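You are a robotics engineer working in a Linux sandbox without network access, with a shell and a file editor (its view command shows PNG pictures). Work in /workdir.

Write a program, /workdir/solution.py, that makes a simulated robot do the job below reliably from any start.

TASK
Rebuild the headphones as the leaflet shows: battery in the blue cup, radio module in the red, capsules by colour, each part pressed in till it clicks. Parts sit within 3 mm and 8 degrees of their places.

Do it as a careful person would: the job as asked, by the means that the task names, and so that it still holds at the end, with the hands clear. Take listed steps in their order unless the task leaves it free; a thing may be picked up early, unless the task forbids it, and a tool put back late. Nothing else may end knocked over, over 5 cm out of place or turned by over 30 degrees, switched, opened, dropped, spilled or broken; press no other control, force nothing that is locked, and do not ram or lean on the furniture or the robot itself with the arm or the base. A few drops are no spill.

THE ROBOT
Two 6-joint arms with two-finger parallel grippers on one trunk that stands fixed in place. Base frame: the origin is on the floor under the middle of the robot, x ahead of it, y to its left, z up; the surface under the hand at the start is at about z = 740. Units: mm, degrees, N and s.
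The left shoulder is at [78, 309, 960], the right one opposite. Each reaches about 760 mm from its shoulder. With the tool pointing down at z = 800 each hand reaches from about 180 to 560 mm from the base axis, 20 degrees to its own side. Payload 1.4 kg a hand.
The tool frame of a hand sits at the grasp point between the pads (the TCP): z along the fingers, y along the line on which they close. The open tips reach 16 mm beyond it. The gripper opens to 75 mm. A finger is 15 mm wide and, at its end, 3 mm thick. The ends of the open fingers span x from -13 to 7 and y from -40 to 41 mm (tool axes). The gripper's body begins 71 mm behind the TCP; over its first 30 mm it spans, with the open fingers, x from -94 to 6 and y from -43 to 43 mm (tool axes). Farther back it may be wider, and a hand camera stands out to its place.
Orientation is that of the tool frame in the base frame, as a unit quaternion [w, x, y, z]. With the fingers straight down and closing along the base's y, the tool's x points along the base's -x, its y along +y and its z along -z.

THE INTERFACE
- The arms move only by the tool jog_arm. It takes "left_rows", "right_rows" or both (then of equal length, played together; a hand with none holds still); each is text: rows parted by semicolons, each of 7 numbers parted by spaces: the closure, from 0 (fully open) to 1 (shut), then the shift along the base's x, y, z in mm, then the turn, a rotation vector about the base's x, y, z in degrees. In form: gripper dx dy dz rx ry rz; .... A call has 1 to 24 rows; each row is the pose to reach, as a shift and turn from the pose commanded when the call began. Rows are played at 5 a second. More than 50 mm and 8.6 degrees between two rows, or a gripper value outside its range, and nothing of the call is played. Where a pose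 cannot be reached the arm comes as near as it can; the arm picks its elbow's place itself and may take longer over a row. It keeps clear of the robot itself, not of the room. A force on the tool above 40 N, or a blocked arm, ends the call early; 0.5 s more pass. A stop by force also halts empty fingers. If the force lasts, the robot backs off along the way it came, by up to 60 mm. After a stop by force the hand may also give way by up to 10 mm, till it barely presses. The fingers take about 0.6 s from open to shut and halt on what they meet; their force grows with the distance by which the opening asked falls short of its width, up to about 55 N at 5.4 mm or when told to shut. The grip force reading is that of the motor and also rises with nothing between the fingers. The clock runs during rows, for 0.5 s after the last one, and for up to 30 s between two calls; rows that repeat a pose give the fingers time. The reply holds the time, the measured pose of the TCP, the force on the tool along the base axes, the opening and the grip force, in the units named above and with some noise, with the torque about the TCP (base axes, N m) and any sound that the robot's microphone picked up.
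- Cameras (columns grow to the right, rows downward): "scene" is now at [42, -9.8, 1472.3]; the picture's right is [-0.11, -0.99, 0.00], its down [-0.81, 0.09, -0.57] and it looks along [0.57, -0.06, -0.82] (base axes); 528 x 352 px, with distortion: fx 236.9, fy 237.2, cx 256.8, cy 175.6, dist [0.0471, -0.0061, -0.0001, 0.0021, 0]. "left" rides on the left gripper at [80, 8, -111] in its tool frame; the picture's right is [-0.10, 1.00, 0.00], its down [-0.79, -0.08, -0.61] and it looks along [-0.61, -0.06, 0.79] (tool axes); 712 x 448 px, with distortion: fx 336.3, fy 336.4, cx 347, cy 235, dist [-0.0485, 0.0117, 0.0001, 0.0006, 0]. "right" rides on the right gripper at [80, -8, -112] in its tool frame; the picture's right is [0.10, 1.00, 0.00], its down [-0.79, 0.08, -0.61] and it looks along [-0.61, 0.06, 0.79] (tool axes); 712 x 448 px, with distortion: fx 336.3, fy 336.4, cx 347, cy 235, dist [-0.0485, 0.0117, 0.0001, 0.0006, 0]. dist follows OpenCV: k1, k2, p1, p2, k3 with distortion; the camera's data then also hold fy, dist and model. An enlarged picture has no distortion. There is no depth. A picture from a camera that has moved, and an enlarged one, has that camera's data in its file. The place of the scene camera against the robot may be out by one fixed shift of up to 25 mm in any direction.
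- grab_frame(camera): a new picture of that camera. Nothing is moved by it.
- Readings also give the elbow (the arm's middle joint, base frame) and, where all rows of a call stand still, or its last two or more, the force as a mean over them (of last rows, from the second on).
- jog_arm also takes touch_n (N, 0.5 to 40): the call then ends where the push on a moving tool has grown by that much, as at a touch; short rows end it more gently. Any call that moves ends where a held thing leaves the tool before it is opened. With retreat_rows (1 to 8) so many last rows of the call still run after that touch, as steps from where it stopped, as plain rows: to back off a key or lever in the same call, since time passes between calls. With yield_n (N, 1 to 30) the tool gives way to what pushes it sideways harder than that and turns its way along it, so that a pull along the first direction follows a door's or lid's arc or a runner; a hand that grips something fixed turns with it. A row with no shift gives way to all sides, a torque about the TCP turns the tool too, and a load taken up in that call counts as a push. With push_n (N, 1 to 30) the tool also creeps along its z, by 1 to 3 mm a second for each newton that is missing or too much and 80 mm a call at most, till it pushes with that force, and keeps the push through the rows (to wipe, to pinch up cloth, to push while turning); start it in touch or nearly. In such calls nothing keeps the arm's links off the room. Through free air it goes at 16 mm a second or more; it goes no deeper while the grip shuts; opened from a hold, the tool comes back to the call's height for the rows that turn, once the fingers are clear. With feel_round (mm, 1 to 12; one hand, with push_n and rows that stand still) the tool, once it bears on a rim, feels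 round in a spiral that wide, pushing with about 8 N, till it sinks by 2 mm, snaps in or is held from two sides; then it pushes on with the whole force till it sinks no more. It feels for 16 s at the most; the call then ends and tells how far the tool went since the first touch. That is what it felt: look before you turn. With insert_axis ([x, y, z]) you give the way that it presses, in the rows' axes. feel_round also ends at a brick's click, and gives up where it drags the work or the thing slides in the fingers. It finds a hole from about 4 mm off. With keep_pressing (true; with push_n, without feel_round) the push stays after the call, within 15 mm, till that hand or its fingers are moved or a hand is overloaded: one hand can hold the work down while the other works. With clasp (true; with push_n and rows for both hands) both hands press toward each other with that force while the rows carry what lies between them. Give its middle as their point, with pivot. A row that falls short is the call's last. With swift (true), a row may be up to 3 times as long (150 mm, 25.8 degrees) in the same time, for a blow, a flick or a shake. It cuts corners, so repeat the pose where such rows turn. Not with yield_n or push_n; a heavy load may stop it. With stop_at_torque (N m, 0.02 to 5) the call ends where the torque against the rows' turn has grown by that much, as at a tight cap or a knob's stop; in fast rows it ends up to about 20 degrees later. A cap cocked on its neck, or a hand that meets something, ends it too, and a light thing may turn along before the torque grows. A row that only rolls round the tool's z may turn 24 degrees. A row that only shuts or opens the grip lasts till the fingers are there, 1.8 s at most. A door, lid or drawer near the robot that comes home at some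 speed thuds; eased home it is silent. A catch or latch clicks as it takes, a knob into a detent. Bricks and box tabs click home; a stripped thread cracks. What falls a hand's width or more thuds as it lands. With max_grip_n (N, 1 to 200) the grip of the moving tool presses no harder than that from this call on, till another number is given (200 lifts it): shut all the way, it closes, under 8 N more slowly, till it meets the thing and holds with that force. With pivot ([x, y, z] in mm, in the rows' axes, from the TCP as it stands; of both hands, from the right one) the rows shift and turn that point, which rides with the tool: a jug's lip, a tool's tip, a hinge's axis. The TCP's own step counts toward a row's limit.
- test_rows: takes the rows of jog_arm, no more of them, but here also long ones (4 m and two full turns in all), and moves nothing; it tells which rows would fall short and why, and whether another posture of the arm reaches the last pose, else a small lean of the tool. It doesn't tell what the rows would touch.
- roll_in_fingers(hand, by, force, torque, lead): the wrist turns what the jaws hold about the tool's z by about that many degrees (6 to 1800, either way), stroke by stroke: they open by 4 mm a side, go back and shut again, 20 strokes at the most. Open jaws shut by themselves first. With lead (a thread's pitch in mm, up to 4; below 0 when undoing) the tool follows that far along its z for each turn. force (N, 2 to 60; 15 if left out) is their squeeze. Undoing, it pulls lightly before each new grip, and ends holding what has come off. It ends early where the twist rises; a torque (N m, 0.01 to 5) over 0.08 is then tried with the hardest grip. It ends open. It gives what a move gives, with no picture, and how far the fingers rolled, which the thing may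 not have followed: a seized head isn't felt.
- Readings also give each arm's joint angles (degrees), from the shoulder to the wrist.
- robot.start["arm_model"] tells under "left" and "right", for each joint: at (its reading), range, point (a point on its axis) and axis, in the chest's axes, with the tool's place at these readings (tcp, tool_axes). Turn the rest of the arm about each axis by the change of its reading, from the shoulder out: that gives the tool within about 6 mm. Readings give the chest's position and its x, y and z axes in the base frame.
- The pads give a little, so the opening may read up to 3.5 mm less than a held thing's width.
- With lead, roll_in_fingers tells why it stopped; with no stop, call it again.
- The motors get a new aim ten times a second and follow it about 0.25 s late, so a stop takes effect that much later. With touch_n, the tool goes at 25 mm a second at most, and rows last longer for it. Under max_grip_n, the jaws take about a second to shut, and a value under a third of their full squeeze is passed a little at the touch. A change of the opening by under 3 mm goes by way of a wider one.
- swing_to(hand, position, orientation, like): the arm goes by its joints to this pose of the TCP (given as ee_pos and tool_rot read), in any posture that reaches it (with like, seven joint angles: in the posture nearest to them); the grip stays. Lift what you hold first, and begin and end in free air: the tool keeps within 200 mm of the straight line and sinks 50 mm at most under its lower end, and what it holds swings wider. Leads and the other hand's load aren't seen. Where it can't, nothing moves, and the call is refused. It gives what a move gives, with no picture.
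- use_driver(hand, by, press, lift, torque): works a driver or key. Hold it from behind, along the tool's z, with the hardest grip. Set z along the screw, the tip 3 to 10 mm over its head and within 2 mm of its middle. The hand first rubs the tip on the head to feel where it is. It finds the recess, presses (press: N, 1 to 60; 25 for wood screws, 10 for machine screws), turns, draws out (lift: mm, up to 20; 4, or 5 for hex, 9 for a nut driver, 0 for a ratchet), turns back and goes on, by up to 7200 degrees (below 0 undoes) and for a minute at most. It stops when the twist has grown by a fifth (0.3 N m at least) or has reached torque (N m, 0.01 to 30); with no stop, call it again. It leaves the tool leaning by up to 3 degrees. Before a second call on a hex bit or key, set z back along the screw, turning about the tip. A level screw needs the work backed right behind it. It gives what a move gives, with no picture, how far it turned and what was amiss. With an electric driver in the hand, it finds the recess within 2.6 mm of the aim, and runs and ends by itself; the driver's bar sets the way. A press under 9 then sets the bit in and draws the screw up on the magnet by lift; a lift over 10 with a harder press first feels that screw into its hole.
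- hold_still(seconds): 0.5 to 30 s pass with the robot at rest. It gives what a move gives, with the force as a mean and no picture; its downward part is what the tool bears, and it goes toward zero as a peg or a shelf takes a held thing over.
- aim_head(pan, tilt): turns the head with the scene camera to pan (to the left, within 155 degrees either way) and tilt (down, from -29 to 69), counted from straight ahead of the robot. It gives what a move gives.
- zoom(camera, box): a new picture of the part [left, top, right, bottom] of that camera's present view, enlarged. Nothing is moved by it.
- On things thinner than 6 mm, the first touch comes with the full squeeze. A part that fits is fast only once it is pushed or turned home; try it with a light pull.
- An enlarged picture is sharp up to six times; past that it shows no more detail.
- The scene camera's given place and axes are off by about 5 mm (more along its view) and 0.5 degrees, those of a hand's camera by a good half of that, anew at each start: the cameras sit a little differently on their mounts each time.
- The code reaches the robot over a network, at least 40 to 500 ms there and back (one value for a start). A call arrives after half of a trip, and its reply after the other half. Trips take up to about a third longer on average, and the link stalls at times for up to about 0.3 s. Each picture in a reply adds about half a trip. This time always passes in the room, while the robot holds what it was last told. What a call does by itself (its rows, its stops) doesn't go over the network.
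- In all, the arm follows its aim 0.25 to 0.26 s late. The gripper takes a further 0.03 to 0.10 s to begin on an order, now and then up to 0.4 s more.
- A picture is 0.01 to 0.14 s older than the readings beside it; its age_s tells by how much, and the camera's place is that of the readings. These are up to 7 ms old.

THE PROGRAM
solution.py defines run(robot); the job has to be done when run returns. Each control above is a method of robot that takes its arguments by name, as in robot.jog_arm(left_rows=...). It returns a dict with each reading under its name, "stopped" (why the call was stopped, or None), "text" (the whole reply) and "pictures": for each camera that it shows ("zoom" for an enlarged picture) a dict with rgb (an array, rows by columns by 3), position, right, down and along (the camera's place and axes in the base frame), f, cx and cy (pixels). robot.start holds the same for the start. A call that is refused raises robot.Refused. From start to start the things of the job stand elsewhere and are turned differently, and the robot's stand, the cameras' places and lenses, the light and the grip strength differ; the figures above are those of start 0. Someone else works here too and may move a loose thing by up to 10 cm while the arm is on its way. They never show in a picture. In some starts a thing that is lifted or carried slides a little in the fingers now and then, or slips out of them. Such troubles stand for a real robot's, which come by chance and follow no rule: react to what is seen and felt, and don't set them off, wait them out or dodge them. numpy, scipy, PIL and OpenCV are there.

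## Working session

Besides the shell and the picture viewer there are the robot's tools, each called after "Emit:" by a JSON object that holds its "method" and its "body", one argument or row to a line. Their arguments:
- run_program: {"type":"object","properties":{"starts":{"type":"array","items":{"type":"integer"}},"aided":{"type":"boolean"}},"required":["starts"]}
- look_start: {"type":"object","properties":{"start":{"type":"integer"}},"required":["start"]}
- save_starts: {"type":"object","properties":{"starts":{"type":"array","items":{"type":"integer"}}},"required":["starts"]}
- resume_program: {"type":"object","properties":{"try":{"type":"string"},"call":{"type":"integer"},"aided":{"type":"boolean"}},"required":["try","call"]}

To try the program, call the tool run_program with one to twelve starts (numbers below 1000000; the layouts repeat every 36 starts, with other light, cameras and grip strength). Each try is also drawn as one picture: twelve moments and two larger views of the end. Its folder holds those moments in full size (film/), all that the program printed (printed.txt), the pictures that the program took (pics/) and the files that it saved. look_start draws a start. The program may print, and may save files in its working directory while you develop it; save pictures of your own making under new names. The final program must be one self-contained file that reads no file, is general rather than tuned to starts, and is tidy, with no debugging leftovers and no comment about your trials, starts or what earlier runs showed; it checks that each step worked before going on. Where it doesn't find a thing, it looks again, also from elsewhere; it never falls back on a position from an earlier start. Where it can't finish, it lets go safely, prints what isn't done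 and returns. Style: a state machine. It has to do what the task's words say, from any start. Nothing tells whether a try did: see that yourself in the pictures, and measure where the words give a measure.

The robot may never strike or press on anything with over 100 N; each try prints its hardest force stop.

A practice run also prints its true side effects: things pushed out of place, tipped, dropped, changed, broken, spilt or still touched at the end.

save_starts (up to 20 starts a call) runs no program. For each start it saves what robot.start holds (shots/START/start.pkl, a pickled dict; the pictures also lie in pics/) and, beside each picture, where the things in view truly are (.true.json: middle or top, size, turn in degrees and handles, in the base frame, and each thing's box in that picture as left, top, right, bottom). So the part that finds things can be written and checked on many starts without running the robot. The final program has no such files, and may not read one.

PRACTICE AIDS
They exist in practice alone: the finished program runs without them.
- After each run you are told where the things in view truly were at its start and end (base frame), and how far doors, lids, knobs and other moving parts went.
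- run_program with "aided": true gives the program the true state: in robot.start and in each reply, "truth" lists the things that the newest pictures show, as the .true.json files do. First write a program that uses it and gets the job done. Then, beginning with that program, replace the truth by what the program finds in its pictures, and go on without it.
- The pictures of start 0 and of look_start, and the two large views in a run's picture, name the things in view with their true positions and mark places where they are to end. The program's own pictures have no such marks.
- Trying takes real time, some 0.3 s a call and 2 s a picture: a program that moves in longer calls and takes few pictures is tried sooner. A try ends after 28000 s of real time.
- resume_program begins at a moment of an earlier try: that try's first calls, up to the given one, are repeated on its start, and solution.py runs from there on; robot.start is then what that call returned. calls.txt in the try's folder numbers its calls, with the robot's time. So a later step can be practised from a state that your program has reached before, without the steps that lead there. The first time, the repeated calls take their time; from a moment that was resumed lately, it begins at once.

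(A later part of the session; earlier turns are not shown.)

```bash
cd /workdir; cat src/d_arm.py src/e_things.py
```

```text
# ---------------------------------------------------------------------------- the robot

SIDES = {"left": 1, "right": -1}
UPPER_ARM, FOREARM, FOREARM_BEND, WRIST_LINK = 264.0, 252.2, 13.77, 74.0
WRIST = np.array([-44.0, 0.0, -166.3])
FULL_OPENING, TIP = 75.0, 16.0
TRAVEL_HEIGHT = TABLE + 115
MOST_ROWS = 24
FREE_LAG = 15.0


def shoulder(side):
    return np.array([60.0, 300.0 * SIDES[side], 960.0])


def tool_pose(position, yaw, pitch=0.0, roll=0.0):
    """Fingers down and closing across the direction yaw, their tips swung that way by pitch."""
    return pose(position, (0, 0, yaw)) @ pose(turn=(0, -pitch, 0)) @ pose(turn=(roll, 0, 0)) @ pose(turn=(0, 180, 0))


class Posture:
    """The angles and axes of the six joints that put the tool at a pose, or at each of a stack."""

    def __init__(self, side, tool):
        base, wrist, along = shoulder(side), apply(tool, WRIST), tool[..., :3, 2]
        outward = unit((wrist - base) * (1, 1, 0))
        across = np.cross(UP, outward)

        def heading(angle):
            return np.sin(angle)[..., None] * outward + np.cos(angle)[..., None] * UP

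        pitch = np.arctan2(dot(along, outward), -along[..., 2])
        ahead = heading(np.pi / 2 - pitch)
        root, knuckle = base + 20 * outward, wrist + WRIST_LINK * heading(-pitch)
        self.span = norm(knuckle - root)
        span = np.clip(self.span, 50, UPPER_ARM + FOREARM - 0.5)
        lift = (np.arctan2(dot(knuckle - root, outward), knuckle[..., 2] - root[..., 2])
                - np.arccos((UPPER_ARM ** 2 + span ** 2 - FOREARM ** 2) / (2 * UPPER_ARM * span)))
        bend = (np.arccos((span ** 2 - UPPER_ARM ** 2 - FOREARM ** 2) / (2 * UPPER_ARM * FOREARM))
                + np.radians(FOREARM_BEND))
        self.angles = np.degrees([np.arctan2(outward[..., 1], outward[..., 0]), lift, bend,
                                  np.pi - pitch - lift - bend, np.arcsin(dot(along, across)),
                                  np.arctan2(-dot(tool[..., :3, 1], ahead), -dot(tool[..., :3, 0], ahead))])
        self.points = [base, root, root + UPPER_ARM * heading(lift), knuckle, wrist, wrist]
        self.axes = [UP, across, across, across, -ahead, along]

    def motions(self, point):
        """The step of the tool at the point for one degree of each joint."""
        return np.vstack([np.radians(np.cross(self.axes, point - np.array(self.points))).T, np.transpose(self.axes)])

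    def strain(self):
        """0 for an easy posture, growing towards the joints' limits, and infinite past them."""
        bend, wrist, roll = self.angles[2], self.angles[3], abs(self.angles[5])
        near = [(self.span - 470) / 38, (bend - 135) / 27, (wrist - 70) / 15, (roll - 60) / 51]
        worst = np.clip(np.max(near, 0), 0, None)
        return np.where(worst < 1, 2 * worst ** 2, np.inf)


def finger_bodies(opening):
    """Convex pieces that contain the fingers and the gripper's body, in the tool's frame."""
    levels = ((TIP, -7, 3), (-10, -24, 7), (-40, -44, 19), (-71, -75, 36))
    rings = [np.array([(x, opening / 2 + y, z) for x in (back, 7) for y in (0, thickness)])
             for z, back, thickness in levels]
    fingers = [np.vstack(pair) * (1, sign, 1) for pair in zip(rings, rings[1:]) for sign in (1, -1)]
    return fingers + [np.array([(x, y, z) for x in (-94, 6) for y in (-60, 60) for z in (-68, -80)])]


FINGERS = Shape([line(np.multiply(start, (1, sign, 1)), np.multiply(end, (1, sign, 1)),
                      np.multiply(outward, (1, sign, 1)), "dark", count)
                 for sign in (1, -1) for start, end, outward, count in (
                     ((6, 40.32, 13), (6, 43.36, -4), (0, 1, 0), 16),
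                     ((6, 44.54, -12), (6, 53.69, -34), (0, 1, 0), 16),
                     ((-10.66, 37.5, 8), (-34.84, 37.5, -28), (-1, 0, 1), 24),
                     ((4.59, 38.2, 15.5), (4.59, 39.4, 15.5), (1, 0, 1), 4))])


class Belief:
    """One Kalman filter for the errors of the arms and cameras and for the places of the things."""

    def __init__(self):
        self.mean, self.covariance = np.zeros(0), np.zeros((0, 0))

    def add(self, spreads):
        slots = len(self.mean) + np.arange(len(spreads))
        self.mean = np.pad(self.mean, (0, len(slots)))
        self.covariance = np.pad(self.covariance, (0, len(slots)))
        self.loosen(slots, spreads)
        return slots

    def loosen(self, slots, spreads, keep=1.0):
        self.mean[slots] *= keep
        self.covariance[slots] *= keep
        self.covariance[:, slots] *= keep
        self.covariance[slots, slots] += np.square(spreads)

    def spread(self, slots, gradient):
        return gradient @ self.covariance[np.ix_(slots, slots)] @ gradient.T

    def update(self, slots, gradient, information, pull):
        """Takes in a measurement of gradient @ errors[slots], given in information form."""
        shared = self.covariance[:, slots] @ gradient.T
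        gain = shared @ np.linalg.inv(np.eye(6) + information @ self.spread(slots, gradient))
        self.mean += gain @ pull
        self.covariance -= gain @ information @ shared.T
        self.covariance = (self.covariance + self.covariance.T) / 2


class Link:
    """The robot, with a count of the catches that its microphone heard take, less those that gave."""

    def __init__(self, robot):
        self.robot, self.start, self.clicks = robot, robot.start, 0

    def call(self, control, **arguments):
        reply = getattr(self.robot, control)(**arguments)
        for sound in re.findall(r"snap|click|pop", reply["text"].partition("heard:")[2]):
            self.clicks += -1 if sound == "pop" else 1
        return reply

    def picture(self, camera):
        return self.call("grab_frame", camera=camera)["pictures"][camera]

    def enlarged(self, camera, low, high):
        return self.call("zoom", camera=camera, box=np.round([*low, *high]).tolist())["pictures"]["zoom"]


class Head:
    """The scene camera."""

    def __init__(self, link, belief):
        self.link, self.belief = link, belief
        self.slots = belief.add([14] * 3 + [0.6] * 3)
        self.read = np.eye(4)

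    def camera(self):
        """Its true pose, and how that depends on its errors."""
        return nudged(self.read, self.belief.mean[self.slots]), np.eye(6)

    def shoot(self):
        """The whole view, and enlarged pieces of the table in front of the robot."""
        picture = self.link.picture("scene")
        self.read, balance = camera_pose(picture), white_balance(picture["rgb"])
        views = [View(picture, balance)]
        corners = [(x, y, TABLE) for x in (200, 820) for y in (-380, 380)]
        pixels = np.clip(views[0].project(apply(inverse(self.read), corners)), 0, views[0].size - 1)
        low, high = pixels.min(0), pixels.max(0)
        for tile in np.ndindex(2, 2):
            start = low + (high - low) * tile * 0.48
            views.append(View(self.link.enlarged("scene", start, start + (high - low) * 0.52), balance))
        return Shot(views)


class Arm:
    """An arm with its hand and camera. Poses handed to it are true ones, not readings.

    Its errors, six of each: base, joint zeros, sag under the hand's weight, backlash, tool,
    a jitter of the joints that is new with every move, and a rest that changes from place to place.
    """
    SAG = np.array([0, 0.03, 0, 0.32, 0.4, 0])
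    BACKLASH = np.array([0.18, 0, 0, 0, 0, 0])
    SPREADS = np.array([[10, 6, 5, 0.5, 0.8, 0.1], [0.7, 1.0, 1.0, 2.8, 2.0, 2.5], [0, 0.03, 0.05, 0.15, 0.15, 0],
                        [0.08, 0.02, 0.02, 0.03, 0.08, 0.1], [1.5, 1.5, 1.5, 0.3, 0.3, 0.3],
                        [0.07, 0.02, 0.02, 0.03, 0.03, 0.05], [0.4, 0.4, 0.4, 0.12, 0.12, 0.12]])

    def __init__(self, link, side, belief):
        self.link, self.side, self.belief = link, side, belief
        self.slots = belief.add(self.SPREADS.ravel())
        self.closure, self.slack = 0.0, np.zeros(6)
        self.read = self.aim = self.pose_in(link.start)
        self.opening = link.start[side + "_opening"]
        self.given_mount = self.mount = inverse(self.read) @ camera_pose(link.start["pictures"][side])
        self.parked = False

    def pose_in(self, reply):
        quaternion = np.roll(reply[self.side + "_tool_rot"], -1)
        return pose(reply[self.side + "_ee_pos"], Rotation.from_quat(quaternion).as_rotvec(degrees=True))

    def note(self, reply):
        """Takes in the readings of a reply."""
        read, self.opening = self.pose_in(reply), reply[self.side + "_opening"]
        step = gap(self.read, read)
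        swing = Posture(self.side, read).angles - Posture(self.side, self.read).angles
        self.slack = np.clip(self.slack - swing / self.BACKLASH[0], -1, 1)
        for row, way in ((-2, 3), (-1, 250)):
            keep = np.exp(-(norm(step[:3]) + 4 * norm(step[3:])) / way)
            self.belief.loosen(self.slots.reshape(-1, 6)[row], self.SPREADS[row] * np.sqrt(1 - keep ** 2), keep)
        self.read = read

    def truly(self, read):
        """The true pose of the tool at this reading, and how it depends on the arm's errors."""
        base, zeros, sags, lashes, tool_error, jitter, rest = self.belief.mean[self.slots].reshape(-1, 6)
        posture = Posture(self.side, read)
        load = -posture.motions(apply(read, (0, 0, -100)))[2]
        turns = zeros + (self.SAG + sags) * load + (self.BACKLASH + lashes) * self.slack + jitter
        joints = [(shoulder(self.side), base)] + [
            (point, (0, 0, 0, *(axis * turn))) for point, axis, turn in zip(posture.points, posture.axes, turns)]
        tool = read @ pose(tool_error[:3], tool_error[3:])
        for point, step in reversed(joints):
            tool = pose(point + step[:3], step[3:]) @ pose(-point) @ tool
        motions = posture.motions(read[:3, 3])
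        return nudged(tool, rest), np.hstack([carried(read[:3, 3] - shoulder(self.side)), motions, motions * load,
                                              motions * self.slack, in_axes(tool).T, motions, np.eye(6)])

    @property
    def tool(self):
        return self.truly(self.read)[0]

    def reading_for(self, target):
        read = target
        for _ in range(3):
            read = nudged(read, gap(self.truly(read)[0], target))
        return read

    def camera(self):
        tool, gradient = self.truly(self.read)
        return tool @ self.mount, carried(tool[:3, :3] @ self.mount[:3, 3]) @ gradient

    def shoot(self, detail=None):
        """The whole view, and an enlarged piece around the point detail."""
        self.note(self.link.call("hold_still", seconds=0.5))
        picture = self.link.picture(self.side)
        balance = white_balance(picture["rgb"])
        views = [View(picture, balance)]
        if detail is not None:
            half = views[0].size / 6
            middle = np.clip(views[0].project(apply(inverse(self.camera()[0]), detail)), half, views[0].size - half - 1)
            views.append(View(self.link.enlarged(self.side, middle - half, middle + half), balance))
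        return Shot(views, [apply(inverse(self.mount), body) for body in finger_bodies(self.opening)])

    def measure_mount(self, shot):
        """Finds how the camera sits on the hand from the outline of the open fingers."""
        bare, given = Shot(shot.views), inverse(self.given_mount)
        spread = np.diag([3.0] * 3 + [0.3] * 3) ** 2
        fit = max((bare.fit(FINGERS, bare.slide(FINGERS, given @ pose((0, 0, z)), 9)[1], given, spread)
                   for z in (-6, -2, 2, 6)), key=lambda fit: fit.count)
        if fit.share > 0.6:
            self.mount = inverse(fit.pose)
        return fit.share > 0.6

    def play(self, aims, pace=(35, 7.5)):
        """Plays aims (in the readings' terms) at so many mm and degrees a row. False if it falls short."""
        rows = []
        for start, end in zip([self.aim] + aims, aims):
            step = gap(start, end)
            count = int(max(norm(step[:3]) / pace[0], norm(step[3:]) / pace[1])) + 1
            rows += [nudged(start, step * (i + 1) / count) for i in range(count)]
        rows, later = rows[:MOST_ROWS], rows[MOST_ROWS:]
        text = ";".join(" ".join(f"{x:.3f}" for x in (self.closure, *gap(self.aim, row))) for row in rows)
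        reply = self.link.call("jog_arm", **{self.side + "_rows": text})
        self.note(reply)
        self.parked = False
        short = "out of reach" in reply["text"]
        self.aim = self.read if reply["stopped"] or short else rows[-1]
        miss = gap(self.aim, rows[-1])
        if reply["stopped"] or norm(miss[:3]) > 30 or norm(miss[3:]) > 10:
            return False
        return self.play(later, pace) if later else not short

    @property
    def lag(self):
        """How far the tool stands above its aim. The soft joints press in proportion to it."""
        return self.read[2, 3] - self.aim[2, 3]

    @property
    def blocked(self):
        return norm(gap(self.aim, self.read)[:3]) > FREE_LAG

    def set_opening(self, opening):
        self.closure = float(np.clip(1 - opening / FULL_OPENING, 0, 1))
        self.play([self.aim] * 3)

    def shift(self, step, pace=2.5):
        """Moves the aim by a small step."""
        return self.play([nudged(self.aim, np.asarray(step, float))], (pace, pace / 3))

    def go(self, target, pace=8):
        """Moves in a straight line."""
        return self.play([self.reading_for(target)], (pace, pace / 3))

    def stir(self, radius):
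        """Circles and wriggles round the aim, less and less, which also frees the joints from their friction."""
        beats = np.arange(18)
        steps = np.column_stack([np.cos(beats), np.sin(beats), np.zeros((18, 3)), np.sin(1.4 * beats) / 3])
        return self.play([nudged(self.aim, step) for step in steps * np.linspace(radius, 0, 18)[:, None]])

    def settle(self, target, aside=2.0, above=2.5):
        """Moves to a near target, and puts right what the soft joints fall short by. Returns the rest."""
        for gain in (1.0, 0.7, 0.7, 0.7):
            rest = gap(self.tool, target)
            off_level = abs(rest[2]) > above
            if norm(rest[:2]) < aside and norm(rest[3:]) < 1 and not off_level:
                break
            if not self.shift(gain * rest * (1, 1, off_level, 1, 1, 1), 4) or self.blocked:
                break
        return gap(self.tool, target)

    def lower(self, height):
        """Lowers the TCP to the height, or till it is held up. Returns how much is left."""
        for _ in range(40):
            before = self.tool[2, 3]
            if before < height + 1 or not self.shift((0, 0, -np.clip(before - height, 2, 8), 0, 0, 0), 4):
                break
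            if self.blocked and before - self.tool[2, 3] < 1.5:
                break
        return self.tool[2, 3] - height

    def route(self, start, end, height):
        """Poses from over start to over end, swung round the shoulder with the TCP at least so high."""
        base = shoulder(self.side)

        def polar(tool):
< truncated lines 314-379 >
...dius, outer radius,
        radius at which the surroundings begin, x)
    period: the turn after which it looks the same, 0 if it is round
    posts: (x, y, radius, top) of upright cylinders that contain it
    entry: how far it goes in from the first touch of its seat
    holes: (x, radius, lowest z) of hollows that a finger can hook into
    """
    name: str
    shape: Shape
    marks: list
    period: float
    posts: list
    grips: list
    entry: float = 0.0
    holes: list = field(default_factory=list)

    @property
    def height(self):
        return max(post[3] for post in self.posts)

    def hull(self):
        return np.vstack([lathe((radius, 0), (radius, top)) + (x, y, 0) for x, y, radius, top in self.posts])

    def turns(self):
        """The turns about its own z that change nothing."""
        return np.array([pose(turn=(0, 0, yaw)) for yaw in np.arange(0, 360, self.period or 20)])


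def module_kind(name, colour, height):
    return Kind(name, Shape(bodies=[(block(33.9, 22, height, 1.6), colour)]), [(colour, 9, 0, 16, 24, 0)], 180,
                [(x, 0, 14, 13) for x in (-8, 8)], [Grip(0, 0, 3, 0, 22), Grip(0, 0, 5.8, 90, 34, 1.5)], 5)


def capsule_kind(colour):
    shape = Shape([circle(15.5, 17, "not " + colour, 40)], [(lathe((20.8, 8.3), (20.8, 16.3), (20.1, 17)), colour)],
                  [(0, 0, 0, 19.5, 8.2, 16.4)])
    return Kind(colour + " capsule", shape, [(colour, 14, 15, 22, 26, 0)], 0, [(0, 0, 21, 17)],
                [Grip(0, 0, 10, 0, 41)], 8.2)


BATTERY = module_kind("battery", "yellow", 13.3)
RADIO = module_kind("radio module", "green", 10.9)
CAPSULES = {colour: capsule_kind(colour) for colour in ("blue", "red")}
RING = Kind("baffle ring",
            Shape([circle(37, 13.8, "light", 64), circle(29.8, 13.8, "dark")],
                  tubes=[(0, 0, 16.5, 24.2, 13.5, 15.8)]),
            [("light", 13.5, 30, 37, 40, 0)], 0, [(0, 0, 42, 16)],
            [Grip(0, y, 7.5, 0, 27.5) for y in (-28.3, 28.3)], 4, [(0, 16, 5)])
PAD = Kind("ear pad",
           Shape([circle(26.4, 0, "light")], [(lathe((46, 3.9), (46, 19.1), (42.9, 24.2), (38, 26)), "dark")],
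                 [(0, 0, 27.5, 45, 4, 19), (0, 0, 29, 40, 0, 24.5)]),
           [("dark", 13, 0, 45, 53, 0)], 0, [(0, 0, 46, 26)],
           [Grip(0, y, 13, 0, 20.2) for y in (-35.8, 35.8)], 2.3, [(0, 27, 10)])
SLOT = 5.7
CUSHION = Kind("cushion", Shape(bodies=[(block(72, 23, 27.1, 4.5), "brown")]), [("brown", 14, 0, 14, 41, 0)], 360,
               [(x, 0, 15, 27) for x in (-26, -9, 9, 26)], [Grip(0, 0, 9, yaw, 22.8) for yaw in (0, 180)], 24)

CUP_X = {"blue": -63.0, "red": 63.0}
BAND = np.array([(63.5, 66), (69.8, 80.6), (74.4, 93), (75.2, 105.5), (72.8, 118), (68.9, 130.6), (61, 142),
                 (48.8, 149.6), (41, 150), (34, 150), (0, 150)])
BAND_TOP = 22.0


@dataclass(eq=False)
class Step:
    """A part and its place in the frame."""
    kind: Kind
    cup: str
    z: float

    @property
    def seat(self):
        return pose((CUP_X[self.cup], 0, self.z) if self.cup else (0, BAND[-1, 1] - SLOT, self.z))


STAGES = [[Step(BATTERY, "blue", 4), Step(RADIO, "red", 4)],
          [Step(RING, cup, 22) for cup in CUP_X],
          [Step(CAPSULES[cup], cup, 29.6) for cup in CUP_X],
          [Step(PAD, cup, 35.5) for cup in CUP_X],
          [Step(CUSHION, "", 2)]]


def frame_kind(done):
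    """The frame with the parts of these steps in it."""
    kind = Kind("frame", Shape(), [], 360, [], [])
    for sign in (1, -1):
        path = np.column_stack([BAND * (sign, 1), np.full(len(BAND), BAND_TOP)])
        for start, end in zip(path, path[1:]):
            side = unit(np.cross(end - start, UP))
            kind.shape.edges += [line(start + 1.5 * way, end + 1.5 * way, way, "light", int(norm(end - start) / 4))
                                 for way in (side, -side)]
            kind.posts += [(*point[:2], 8, 26) for point in (start, (start + end) / 2)]
        kind.posts.append((63 * sign, 54, 14, 22))
        kind.grips += [Grip(75 * sign, 104, 9, yaw, 3) for yaw in (90, -90)]
    for cup, x in CUP_X.items():
        shape = Shape([circle(42, 17.1, cup, 40, UP), circle(42, 9.2, cup, 40, -UP)], tubes=[(0, 0, 37.9, 42, 0, 26)])
        stack = [step for step in done if step.cup == cup and step.kind.period == 0]
        if stack:
            top, z = stack[-1].kind, stack[-1].z
            for step in stack:
                shape += step.kind.shape.moved(0, 0, step.z)
        else:
            top, z = Kind("cup", shape, [("light", 26, 37, 43, 46, 0)], 0, [(0, 0, 42, 26)],
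                          [Grip(0, y, 15, 0, 4) for y in (-40, 40)], holes=[(0, 37, 19)]), 0
            shape += Shape([circle(42, 26, "light"), circle(38, 26, "dark"), circle(37.4, 4, cup)])
        kind.shape += shape.moved(x, 0, 0)
        kind.marks += [(colour, height + z, *radii, x) for colour, height, *radii, _ in top.marks]
        kind.posts += [(x, 0, radius, height + step.z) for step in stack for _, _, radius, height in step.kind.posts]
        kind.posts.append((x, 0, 42, 26))
        kind.holes += [(x, radius, floor + z) for _, radius, floor in top.holes]
        for grip in top.grips:
            for turn in top.turns():
                spot = apply(turn, (grip.x, grip.y, 0)) + (x, 0, 0)
                if abs(spot[0] - x) > 28 or spot[1] < 20:
                    kind.grips.append(Grip(*spot[:2], grip.z + z, yaw_of(turn), grip.width, 4.0 if stack else 0.0))
    return kind


class Thing:
    """A thing in the room. Its pose is an anchor and a correction that the filter keeps.

    sighting: its pose in the camera, by the latest picture of it alone
    """

    def __init__(self, kind, belief):
        self.kind, self.belief = kind, belief
        self.slots = belief.add(np.zeros(6))
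        self.anchor, self.sighting = flat(500, 0), None
        self.found = self.seen_before = self.oriented = False

    @property
    def pose(self):
        return nudged(self.anchor, self.belief.mean[self.slots])

    def put(self, placed, spreads):
        self.anchor, self.found, self.seen_before = placed, True, True
        self.belief.loosen(self.slots, spreads, keep=0)

    def posts(self, placed=None):
        """Its posts in the room, here or at each of a stack of poses."""
        posts = np.array(self.kind.posts, float)
        tops = apply(self.pose if placed is None else placed, posts[:, [0, 1, 3]])
        return np.insert(tops, 2, posts[:, 2], axis=-1)


def level(placed):
    return flat(*placed[:2, 3], yaw_of(placed))


def spacing(posts, others):
    """The least gap, seen from above, between posts (or each set of a stack) and other posts."""
    if not len(others):
        return np.full(posts.shape[:-2], 99.0)
    return (norm(posts[..., None, :2] - others[:, :2]) - posts[..., None, 2] - others[:, 2]).min((-1, -2))


ON_TABLE = np.array([40, 40, 0.05, 0.05, 0.05, 40])
ON_SEAT = np.array([2.0, 2.0, 1.5, 2.0, 2.0, 2.0])
BUMPED = np.array([8.0, 8.0, 0, 0, 0, 4.0])
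ASTRAY = np.array([4.0, 4.0, 4.0, 1.5, 1.5, 1.5])
MODEL_ERROR = np.diag([0.15] * 3 + [0.15] * 3) ** 2


class World:
    """The things of the job, and the ways of finding them in pictures."""

    def __init__(self, belief):
        self.belief = belief
        self.done = []
        self.frame = Thing(frame_kind([]), belief)
        self.parts = [Thing(step.kind, belief) for stage in STAGES for step in stage]
        self.random = np.random.default_rng(0)
        self.ground = np.zeros((0, 2))

    def things(self):
        return [thing for thing in [self.frame] + self.parts if thing.found]

    def obstacles(self, *but):
        return np.vstack([thing.posts() for thing in self.things() if thing not in but] + [np.zeros((0, 4))])

    def mark_ground(self):
        """Whatever lies between the things as they stand now is table."""
        rims = [apply(thing.pose, thing.kind.hull())[:, :2] for thing in self.things()]
        self.ground = hull_of(np.vstack(rims + [self.ground]))

    def join(self, step, part):
        self.done.append(step)
        self.parts.remove(part)
        self.frame.kind = frame_kind(self.done)

    def part_from(self, step):
        """Takes a step back: its part lies loose on its seat."""
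        self.done.remove(step)
        self.frame.kind = frame_kind(self.done)
        self.parts.append(Thing(step.kind, self.belief))
        self.parts[-1].put(self.frame.pose @ step.seat, ON_SEAT)

    def expect(self, eye, thing):
        """The thing's pose in the camera, and which errors it depends on in what way."""
        camera, gradient = eye.camera()
        placed = thing.pose
        gradient = in_axes(placed) @ np.hstack([-carried(placed[:3, 3] - camera[:3, 3]) @ gradient, np.eye(6)])
        return inverse(camera) @ placed, np.concatenate([eye.slots, thing.slots]), gradient

    def surprise(self, eye, thing, fit):
        """The squared distance of the fit from what was expected, in standard deviations."""
        expected, slots, gradient = self.expect(eye, thing)
        miss = twist(inverse(expected) @ fit.pose)
        spread = self.belief.spread(slots, gradient) + MODEL_ERROR
        return miss @ np.linalg.solve(np.eye(6) + fit.information @ spread, fit.information @ miss)

    def learn(self, eye, thing, fit):
        expected, slots, gradient = self.expect(eye, thing)
        pull = fit.information @ twist(inverse(expected) @ fit.pose) + fit.pull
        damping = np.linalg.inv(np.eye(6) + fit.information @ MODEL_ERROR)
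        self.belief.update(slots, gradient, damping @ fit.information, damping @ pull)
        thing.sighting = fit.pose

    def confirm(self, eye, shot, thing, share=0.55):
        """Looks for the thing where it is expected, and learns from it if it is there."""
        expected, slots, gradient = self.expect(eye, thing)
        spread = self.belief.spread(slots, gradient) + 4 * MODEL_ERROR
        if not thing.kind.period:
            spread[5], spread[:, 5], spread[5, 5] = 0, 0, 0.01
        doubt = np.sqrt(np.diag(spread))
        starts = [expected]
        if doubt[2] > 2 or (doubt[5] > 1.5 and thing.kind.period):
            starts += [expected @ pose(step[:3], step[3:])
                       for step in self.random.multivariate_normal(np.zeros(6), spread, 12) * (0, 0, 1, 1, 1, 1)]
        fit = shot.best_fit(thing.kind.shape, starts, np.clip(3 * max(doubt[:2]), 3, 45), expected, spread)
        if not fit.good(share) or self.surprise(eye, thing, fit) > 30:
            return False
        self.learn(eye, thing, fit)
        return True

    def search(self, eye, shot, thing, middle, reach, share=0.55):
        """Looks for the thing anywhere on the table within reach of middle."""
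        kind, (camera, gradient) = thing.kind, eye.camera()
        others = [other.pose[:2, 3] for other in self.things() if other is not thing and other is not self.frame]
        if self.frame.found and thing is not self.frame:
            others += [apply(self.frame.pose, (x, 0, 0))[:2] for x in CUP_X.values()]
        old = yaw_of(thing.pose)
        yaws = old + np.arange(-kind.period / 2, kind.period / 2, 4 if thing is self.frame else 12) if kind.period else [old]
        drift = self.belief.spread(eye.slots, carried(thing.pose[:3, 3] - camera[:3, 3]) @ gradient)
        spread = np.diag(np.diag(drift) + ON_TABLE ** 2) + 4 * MODEL_ERROR
        starts = []
        for *mark, x in kind.marks:
            spots = [spot for spot in shot.spots(camera, mark, middle, reach)
                     if all(norm(spot - other) > 25 for other in others)]
            starts += [inverse(camera) @ flat(*spot, yaw) @ pose((-x, 0, 0))
                       for spot in spots[:3 if thing is self.frame else 10] for yaw in yaws]
        if not starts:
            return False
        fit = shot.best_fit(kind.shape, starts, 7.5 if thing is self.frame else 16.5, None, spread)
        placed = level(camera @ fit.pose)
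        if not fit.good(share) or any(norm(placed[:2, 3] - other) < 20 for other in others):
            return False
        thing.put(placed, ON_TABLE)
        thing.oriented = False
        self.learn(eye, thing, fit)
        return True

    def look(self, eye, shot, thing):
        """Finds the thing where it was, a little off there, or anywhere near."""
        thing.found = self.confirm(eye, shot, thing)
        if not thing.found:
            covariance = self.belief.covariance.copy()
            self.belief.loosen(eye.slots[-6:], ASTRAY)
            self.belief.loosen(thing.slots, BUMPED)
            thing.found = self.confirm(eye, shot, thing, 0.65)
            if not thing.found:
                self.belief.covariance = covariance
                thing.found = self.search(eye, shot, thing, thing.pose[:2, 3], 130)
        return thing.found

    def glance(self, eye, shot, *but):
        """Learns from the other things that happen to be in view."""
        for thing in self.things():
            if thing not in but and shot.shows(self.expect(eye, thing)[0]):
                self.confirm(eye, shot, thing, 0.7)

    def look_around(self, eye, shot, middle):
        """Checks the things that are, or may have come, near the one in the middle. True if one has moved."""
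        spot, unseen, moved = middle.pose[:2, 3], [], False
        for thing in self.things():
            shown = shot.shows(self.expect(eye, thing)[0])
            if thing is not middle and not (shown and self.confirm(eye, shot, thing, 0.7)):
                unseen.insert(0 if shown else len(unseen), thing)
        for thing in unseen:
            before = thing.pose
            if spacing(thing.posts(), middle.posts()) < 150 and self.search(eye, shot, thing, spot, 110, 0.7):
                moved |= norm(gap(before, thing.pose)[:2]) > 8
        return moved

    def survey(self, eye, shot):
        """Finds every thing anew."""
        things = [self.frame] + self.parts
        for thing in things:
            thing.found = thing.seen_before and self.confirm(eye, shot, thing)
        for thing in things:
            if not thing.found and thing.seen_before:
                self.search(eye, shot, thing, thing.pose[:2, 3], 140)
        for thing in things:
            if not thing.found:
                self.search(eye, shot, thing, self.frame.pose[:2, 3], 430)

    def orient(self, eye, shot, cushion):
        """Tells the cushion's sides apart by the dark slot in the end that faces the camera."""
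        placed, view = self.expect(eye, cushion)[0], shot.views[-1]
        end = 36 * np.sign(inverse(placed)[0, 3])
        patch = np.array(list(product([end], (SLOT - 0.8, SLOT, SLOT + 0.8), range(6, 17, 2))))
        sides = view.project(apply(placed, np.array([patch, patch * (1, -1, 1)]).reshape(-1, 3))).reshape(2, -1, 2)
        light = view.sample(np.array(["light", "light"]), sides).mean(1)
        cushion.oriented = abs(light[0] - light[1]) > 0.04
        if light[0] > light[1]:
            cushion.anchor = cushion.anchor @ pose(turn=(0, 0, 180))
```

```bash
cd /workdir; sed -n 305,360p src/d_arm.py; sed -n 1,30p src/e_things.py; cat src/f_plan.py
```

```text
            if self.blocked and before - self.tool[2, 3] < 1.5:
                break
        return self.tool[2, 3] - height

    def route(self, start, end, height):
        """Poses from over start to over end, swung round the shoulder with the TCP at least so high."""
        base = shoulder(self.side)

        def polar(tool):
            offset = tool[:3, 3] - base
            bearing = np.degrees(np.arctan2(offset[1], offset[0]))
            yaw, pitch, roll = Rotation.from_matrix(tool[:3, :3] * (-1, 1, -1)).as_euler("ZYX", degrees=True)
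            return np.array([bearing, norm(offset[:2]), max(tool[2, 3], height), wrapped(yaw - bearing), -pitch, roll])

        first, last = polar(start), polar(end)
        count = int(max(norm(end[:3, 3] - start[:3, 3]) / 28, abs(last - first)[[0, 3, 4, 5]].sum() / 7)) + 2
        poses, farthest = [], max(502, Posture(self.side, end).span)
        for bearing, radius, z, turn, pitch, roll in np.linspace(first, last, count):
            outward = np.array([np.cos(np.radians(bearing)), np.sin(np.radians(bearing)), 0])
            tool = tool_pose(base * (1, 1, 0) + radius * outward + z * UP, bearing + turn, pitch, roll)
            for _ in range(70):
                posture = Posture(self.side, tool)
                cramped = posture.angles[3] > 85
                if posture.span < farthest and not cramped:
                    break
                tool = pose(-3 * (UP if cramped and tool[2, 3] > height + 3 else outward)) @ tool
            poses.append(tool)
        return poses

    def travel(self, target, height=TRAVEL_HEIGHT):
        """Rises to the height, swings over the target and comes down to it. False if it does not get there."""
        target = self.reading_for(target)
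        height += self.read[2, 3] - self.tool[2, 3]
        top = self.route(self.read, self.read, height)[0]
        if top[2, 3] > self.read[2, 3] + 8:
            self.play([top], (15, 5))
            if self.read[2, 3] < top[2, 3] - 22:
                return False
        route = self.route(self.aim, target, height)
        down = [nudged(target, gap(target, route[-1]) * share) for share in (0.5, 0.2, 0.05, 0)]
        self.play(route + down)
        miss = gap(self.read, target)
        arrived = norm(miss[:3]) < 25 and norm(miss[3:]) < 10
        if arrived:
            self.aim = self.read
        return arrived

    def park(self):
        sign = SIDES[self.side]
        if not self.parked:
            self.parked = self.travel(tool_pose((250, 520 * sign, 940), 45 * sign), TABLE + 170)


# ---------------------------------------------------------------------------- things

@dataclass
class Grip:
    """Where the fingers meet a thing, in its frame: their tips go no lower than z."""
    x: float
    y: float
    z: float
    yaw: float
    width: float
    cost: float = 0.0

    def tool(self, pitch):
        rise = 5 * (np.cos(np.radians(pitch)) + np.sin(np.radians(abs(pitch))))
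        return tool_pose((self.x, self.y, self.z + rise), self.yaw, pitch) @ pose((0, 0, 5 - TIP))


@dataclass(eq=False)
class Kind:
    """What is known of a sort of thing.

    marks: ring-shaped patches to spot it by, as (colour, height, inner radius, outer radius,
        radius at which the surroundings begin, x)
    period: the turn after which it looks the same, 0 if it is round
    posts: (x, y, radius, top) of upright cylinders that contain it
    entry: how far it goes in from the first touch of its seat
    holes: (x, radius, lowest z) of hollows that a finger can hook into
    """


# ---------------------------------------------------------------------------- planning

PITCHES = (-24, -12, 0, 10, 19, 26, 32)
PLAY, LEAST_PLAY = 18.0, 9.0
HOVER = 45.0
HAND_CAMERA = [(x, y, z) for x, z in ((72, -96), (98, -116)) for y in (-20, 20)] + [(40, 0, -105)]
HAND_BODY = np.array([(x, y, -74) for x in (-92, -45, 4) for y in (-50, 0, 50)] + HAND_CAMERA, float)
HAND_ENVELOPE = np.array([(x, y, -45) for x in (-92, 4) for y in (-70, 70)] + HAND_CAMERA, float)
TRUNK_FRONT, TRUNK_TOP = 146.0, 862.0
DETOUR = 14.0


def room(points, posts):
    """The least distance of a set of points from the posts, for each set of a stack."""
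    if not len(posts):
        return np.full(points.shape[:-2], 99.0)
    aside = norm(points[..., None, :2] - posts[:, :2]) - posts[:, 2]
    return np.maximum(aside, points[..., None, 2] - posts[:, 3]).min((-1, -2))


def reach_costs(side, tools):
    """How hard each tool pose is to reach, infinite where the joints or the trunk forbid it."""
    envelope = apply(tools, HAND_ENVELOPE)
    clearance = np.maximum(envelope[..., 0] - TRUNK_FRONT, envelope[..., 2] - TRUNK_TOP).min(-1)
    return Posture(side, tools).strain() + np.where(clearance > 0, np.clip(6 - clearance / 5, 0, None), np.inf)


def hand_costs(side, tools, opening=None, loose=None, posts=None):
    """How awkward each tool pose is. The fingers keep off the loose posts, the rest off all posts."""
    costs = np.maximum(reach_costs(side, tools), Posture(side, raised(tools, HOVER)).strain())
    if posts is not None:
        able = np.isfinite(costs)
        body = apply(tools[able], HAND_BODY)
        fingers = apply(tools[able], np.vstack(finger_bodies(opening)[:4]))
        least = np.min([room(fingers, loose) + 7, room(body, posts), body[..., 2].min(-1) - TABLE - 12], 0)
        costs[able] += np.where(least > 6, (np.clip(20 - least, 0, None) / 6) ** 2, np.inf)
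    return costs


class Holds:
    """All the ways of holding a kind of thing: tools[turn, hold], in the thing's frame."""

    def __init__(self, kind, play=PLAY):
        ways = list(product(kind.grips, PITCHES))
        self.grips, self.turns = [grip for grip, _ in ways], kind.turns()
        self.tools = self.turns[:, None] @ np.array([grip.tool(pitch) for grip, pitch in ways])
        self.own = np.array([grip.cost + (pitch / 17) ** 2 + 3 * (pitch < 0) for grip, pitch in ways])
        self.opening = max(grip.width for grip in self.grips) + play

    def costs(self, places, loose=None, posts=None):
        """costs[..., side, turn, hold] at a place or at each of a stack."""
        tools = places[..., None, None, :, :] @ self.tools
        return np.stack([hand_costs(side, tools, self.opening, loose, posts) for side in SIDES], -3)

    def transfer(self, sources, goals):
        """The least cost of a transfer, from the costs at both ends. Detours count in steps of DETOUR."""
        goals = goals.min(-2)
        direct = (sources.min(-2) + goals + self.own).min((-1, -2))
        return np.where(np.isfinite(direct), np.minimum(direct, DETOUR - 4),
                        np.where(np.isfinite(goals.min((-1, -2))), DETOUR, 2 * DETOUR))


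@dataclass
class Move:
    """One hand's handling of a thing.

    hold: the tool's pose in the thing's frame
    goal: where the thing goes; in the frame's frame if it is the seat of a step
    """
    side: str
    thing: Thing
    width: float
    hold: np.ndarray
    goal: np.ndarray = None
    step: Step = None
    play: float = PLAY

    @property
    def opening(self):
        """How wide the fingers go round the thing. They stay shut where they only hook into it."""
        return self.width + self.play if self.width else 0.0


def between(start, end, count=8):
    """Poses of a thing on its way over the table."""
    return np.array([nudged(start, gap(start, end) * share) for share in np.linspace(0, 1, count)])


class Planner:
    def __init__(self, world):
        self.world = world
        self.failures = {side: [] for side in SIDES}

    def forget_failures(self):
        for failures in self.failures.values():
            failures.clear()

    def penalties(self, side, tools):
        """Tool poses like one that has failed cost more, and are barred after a second failure."""
        count = np.zeros(tools.shape[:-2])
        for failed in self.failures[side]:
            alike = (tools[..., :3, :3] * failed[:3, :3]).sum((-1, -2)) > 1 + 2 * np.cos(np.radians(25))
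            count += alike & (norm(tools[..., :3, 3] - failed[:3, 3]) < 25)
        return np.where(count < 2, 4 * count, np.inf)

    def costs_at(self, holds, thing, place):
        """The costs of the holds with the thing at this place, given what stands around."""
        loose = self.world.obstacles(thing)
        posts = np.vstack([loose, thing.posts(place)])
        if place[2, 3] > TABLE + 1:
            loose = loose[norm(loose[:, :2] - place[:2, 3]) > 56]
        return holds.costs(place, loose, posts) + [self.penalties(side, place @ holds.tools) for side in SIDES]

    def transfer(self, thing, goal, step=None):
        """The best way of taking a part to a goal with one grip, or None."""
        place = self.world.frame.pose @ goal if step else goal
        play = PLAY if self.can_grip(thing, PLAY) else LEAST_PLAY
        holds = Holds(thing.kind, play)
        source, target = self.costs_at(holds, thing, thing.pose), self.costs_at(holds, thing, place)
        total = source.min(1) + target.min(1) + holds.own
        side, hold = np.unravel_index(total.argmin(), total.shape)
        if np.isfinite(total[side, hold]):
            first, last = source[side, :, hold].argmin(), target[side, :, hold].argmin()
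            return Move(list(SIDES)[side], thing, holds.grips[hold].width, holds.tools[first, hold],
                        goal @ holds.turns[last] @ inverse(holds.turns[first]), step, play)

    def outlook(self, steps, frames):
        """For each pose of the frame, the cost of each step and the part that suits the first."""
        costs, chosen = [], []
        for kind in dict.fromkeys(step.kind for step in steps):
            holds, own = Holds(kind), [step for step in steps if step.kind is kind]
            parts = [part for part in self.world.parts if part.kind is kind and part.found]
            seats = [holds.costs(frames @ step.seat) for step in own]
            table = np.array([[holds.transfer(holds.costs(part.pose), seat) for seat in seats] for part in parts])
            if len(parts) == 0:
                costs += [np.zeros(len(frames))] * len(own)
            elif len(parts) == len(own) == 2:
                crossed = table[0, 1] + table[1, 0] < table[0, 0] + table[1, 1]
                costs += [np.where(crossed, table[1 - i, i], table[i, i]) for i in range(2)]
                chosen.append(parts[int(crossed[0])])
            else:
                costs += list(table[0])
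                chosen.append(parts[0])
        return np.array(costs), chosen[0]

    def free_places(self, thing, places, margin):
        """Those of the places where the thing stands on known ground, clear of the others."""
        posts = thing.posts(places)
        grounded = (depth_in(self.world.ground, posts[..., :2]) - posts[..., 2]).min(-1) > -5
        return places[grounded & (spacing(posts, self.world.obstacles(thing)) > margin)]

    def spare_places(self, part):
        """Places on the table for a part, and how crowded each is."""
        world = self.world
        low, high = world.ground.min(0), world.ground.max(0)
        places = np.array([flat(*spot) for spot in world.random.uniform((*low, -180), (*high, 180), (600, 3))])
        places = self.free_places(part, places, 25)
        return places, np.clip(70 - spacing(part.posts(places), world.obstacles(part)), 0, None) / 15

    def lay_aside(self, move):
        """A move that sets the held part down, where it came from if that is free."""
        part = move.thing
        places, crowding = self.spare_places(part)
        if spacing(part.posts(level(part.pose)), self.world.obstacles(part)) > 5 or not len(places):
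            places, crowding = np.array([level(part.pose), *places]), np.append(-3, crowding)
        tools = places @ move.hold
        costs = hand_costs(move.side, tools) + self.penalties(move.side, tools) + crowding
        costs += norm(places[:, :2, 3] - part.pose[:2, 3]) / 100
        return Move(move.side, part, move.width, move.hold, places[costs.argmin()], None, move.play)

    def relay(self, part, step=None):
        """A transfer of the part to a free place, from which it can be taken to the step's seat, or None."""
        holds = Holds(part.kind, LEAST_PLAY)
        places, crowding = self.spare_places(part)
        if len(places):
            ends = [part.pose, self.world.frame.pose @ step.seat] if step else [part.pose]
            there = holds.costs(places)
            legs = np.array([holds.transfer(self.costs_at(holds, part, end), there) for end in ends])
            total = np.where(legs.max(0) < DETOUR, legs.sum(0) + crowding, np.inf)
            for best in np.argsort(total)[:8]:
                move = np.isfinite(total[best]) and self.transfer(part, places[best])
                if move:
                    return move

    def make_room(self, part):
        """A move that takes a close neighbour of the part away, or None."""
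        others = [other for other in self.world.parts if other.found and other is not part]
        for other in sorted(others, key=lambda other: spacing(part.posts(), other.posts())):
            move = spacing(part.posts(), other.posts()) < 35 and self.relay(other)
            if move:
                return move

    def shift_frame(self, steps):
        """A move of the frame that helps the first of the steps and most of the others, or None."""
        world, frame = self.world, self.world.frame
        start, middle = frame.pose, pose((0, 56, 0))
        shifts = world.random.uniform((-260, -200, 0, 0, 0, -130), (60, 200, 0, 0, 0, 130), (6000, 6))
        shifts *= world.random.uniform(0.2, 1, (6000, 1))
        places = np.array([nudged(start @ middle, shift) @ inverse(middle) for shift in shifts])
        places = np.array([start, *self.free_places(frame, places, 12)[:900]])
        paths = np.array([between(start @ middle, place @ middle) @ inverse(middle) for place in places])
        paths = paths[spacing(frame.posts(paths[:, 1:]), world.obstacles(frame)).min(1) > 5][:400]
        costs = self.outlook(steps, np.array([start, *paths[:, -1]]))[0]
        helps = costs[0, 1:] <= costs[0, 0] - 4 if costs[0, 0] > DETOUR else costs[0, 1:] < DETOUR
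        scores = np.where(helps, 2 * costs[0, 1:] + 0.5 * costs[1:, 1:].sum(0), np.inf)
        holds, options = Holds(frame.kind), []
        source = self.costs_at(holds, frame, start)
        for index in np.argsort(scores)[:60]:
            if np.isfinite(scores[index]):
                path = paths[index]
                total = (source + holds.costs(path).max(0) + self.costs_at(holds, frame, path[-1]) + holds.own)[:, 0]
                side, hold = np.unravel_index(total.argmin(), total.shape)
                effort = norm(gap(start, path[-1])[:3]) / 150 + total.min() / 2
                options.append((scores[index] + effort, Move(list(SIDES)[side], frame, holds.grips[hold].width,
                                                             holds.tools[0, hold], path[-1])))
        score, move = min(options, key=lambda option: option[0], default=(np.inf, None))
        return move if np.isfinite(score) else None

    def pull(self, thing):
        """A way of hooking the shut fingers into a thing that is too far to grip, and drawing it in."""
        world, options = self.world, []
        others, holds = world.obstacles(thing), Holds(thing.kind)
        for (x, radius, floor), side in product(thing.kind.holes, SIDES):
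            hole = apply(thing.pose, (x, 0, floor))
            outward = unit((hole - shoulder(side)) * (1, 1, 0))
            bearing = np.degrees(np.arctan2(outward[1], outward[0]))
            ways = list(product((20, 30, 38, 45, 50, 55), (0, 45, -45, 90, -90)))
            tools = np.array([pose(hole + (27 - radius) * outward + 3 * UP, (0, 0, bearing)) @ pose(turn=(0, -lean, 0))
                              @ tool_pose((0, 0, TIP), spin) for lean, spin in ways])
            for veer, length in product((0, 25, -25, 50, -50), (50, 80, 110, 140)):
                shift = pose(-length * apply(pose(turn=(0, 0, veer)), outward))
                path = between(thing.pose, shift @ thing.pose)
                costs = sum(hand_costs(side, where @ tools, 0, others, others) for where in (np.eye(4), shift))
                costs += self.penalties(side, tools) + [(lean / 20) ** 2 for lean, _ in ways]
                costs += abs(veer) / 25 + length / 100
                then = min((holds.costs(path[-1]) + holds.own).min(), 20)
                crowding = np.clip(20 - spacing(thing.posts(path[2:]), others).min(), 0, None) / 2
                options.append((costs.min() + 2 * then + crowding,
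                                Move(side, thing, 0, inverse(thing.pose) @ tools[costs.argmin()], path[-1])))
        score, move = min(options, key=lambda option: option[0], default=(np.inf, None))
        return move if np.isfinite(score) else None

    def can_grip(self, thing, play=LEAST_PLAY):
        return np.isfinite(self.costs_at(Holds(thing.kind, play), thing, thing.pose).min())

    def next_move(self, steps):
        """The next move towards the first of the steps: the step itself if it can be done."""
        step, frame = steps[0], self.world.frame
        costs, part = self.outlook(steps, frame.pose[None])
        if not self.can_grip(part):
            return self.pull(part) or self.make_room(part)
        move = self.transfer(part, step.seat, step)
        if not move and (costs[1:-1] < DETOUR).all():
            move = self.relay(part, step)
        return (move or self.shift_frame(steps) or self.relay(part, step) or self.make_room(part)
                or self.pull(frame))
```

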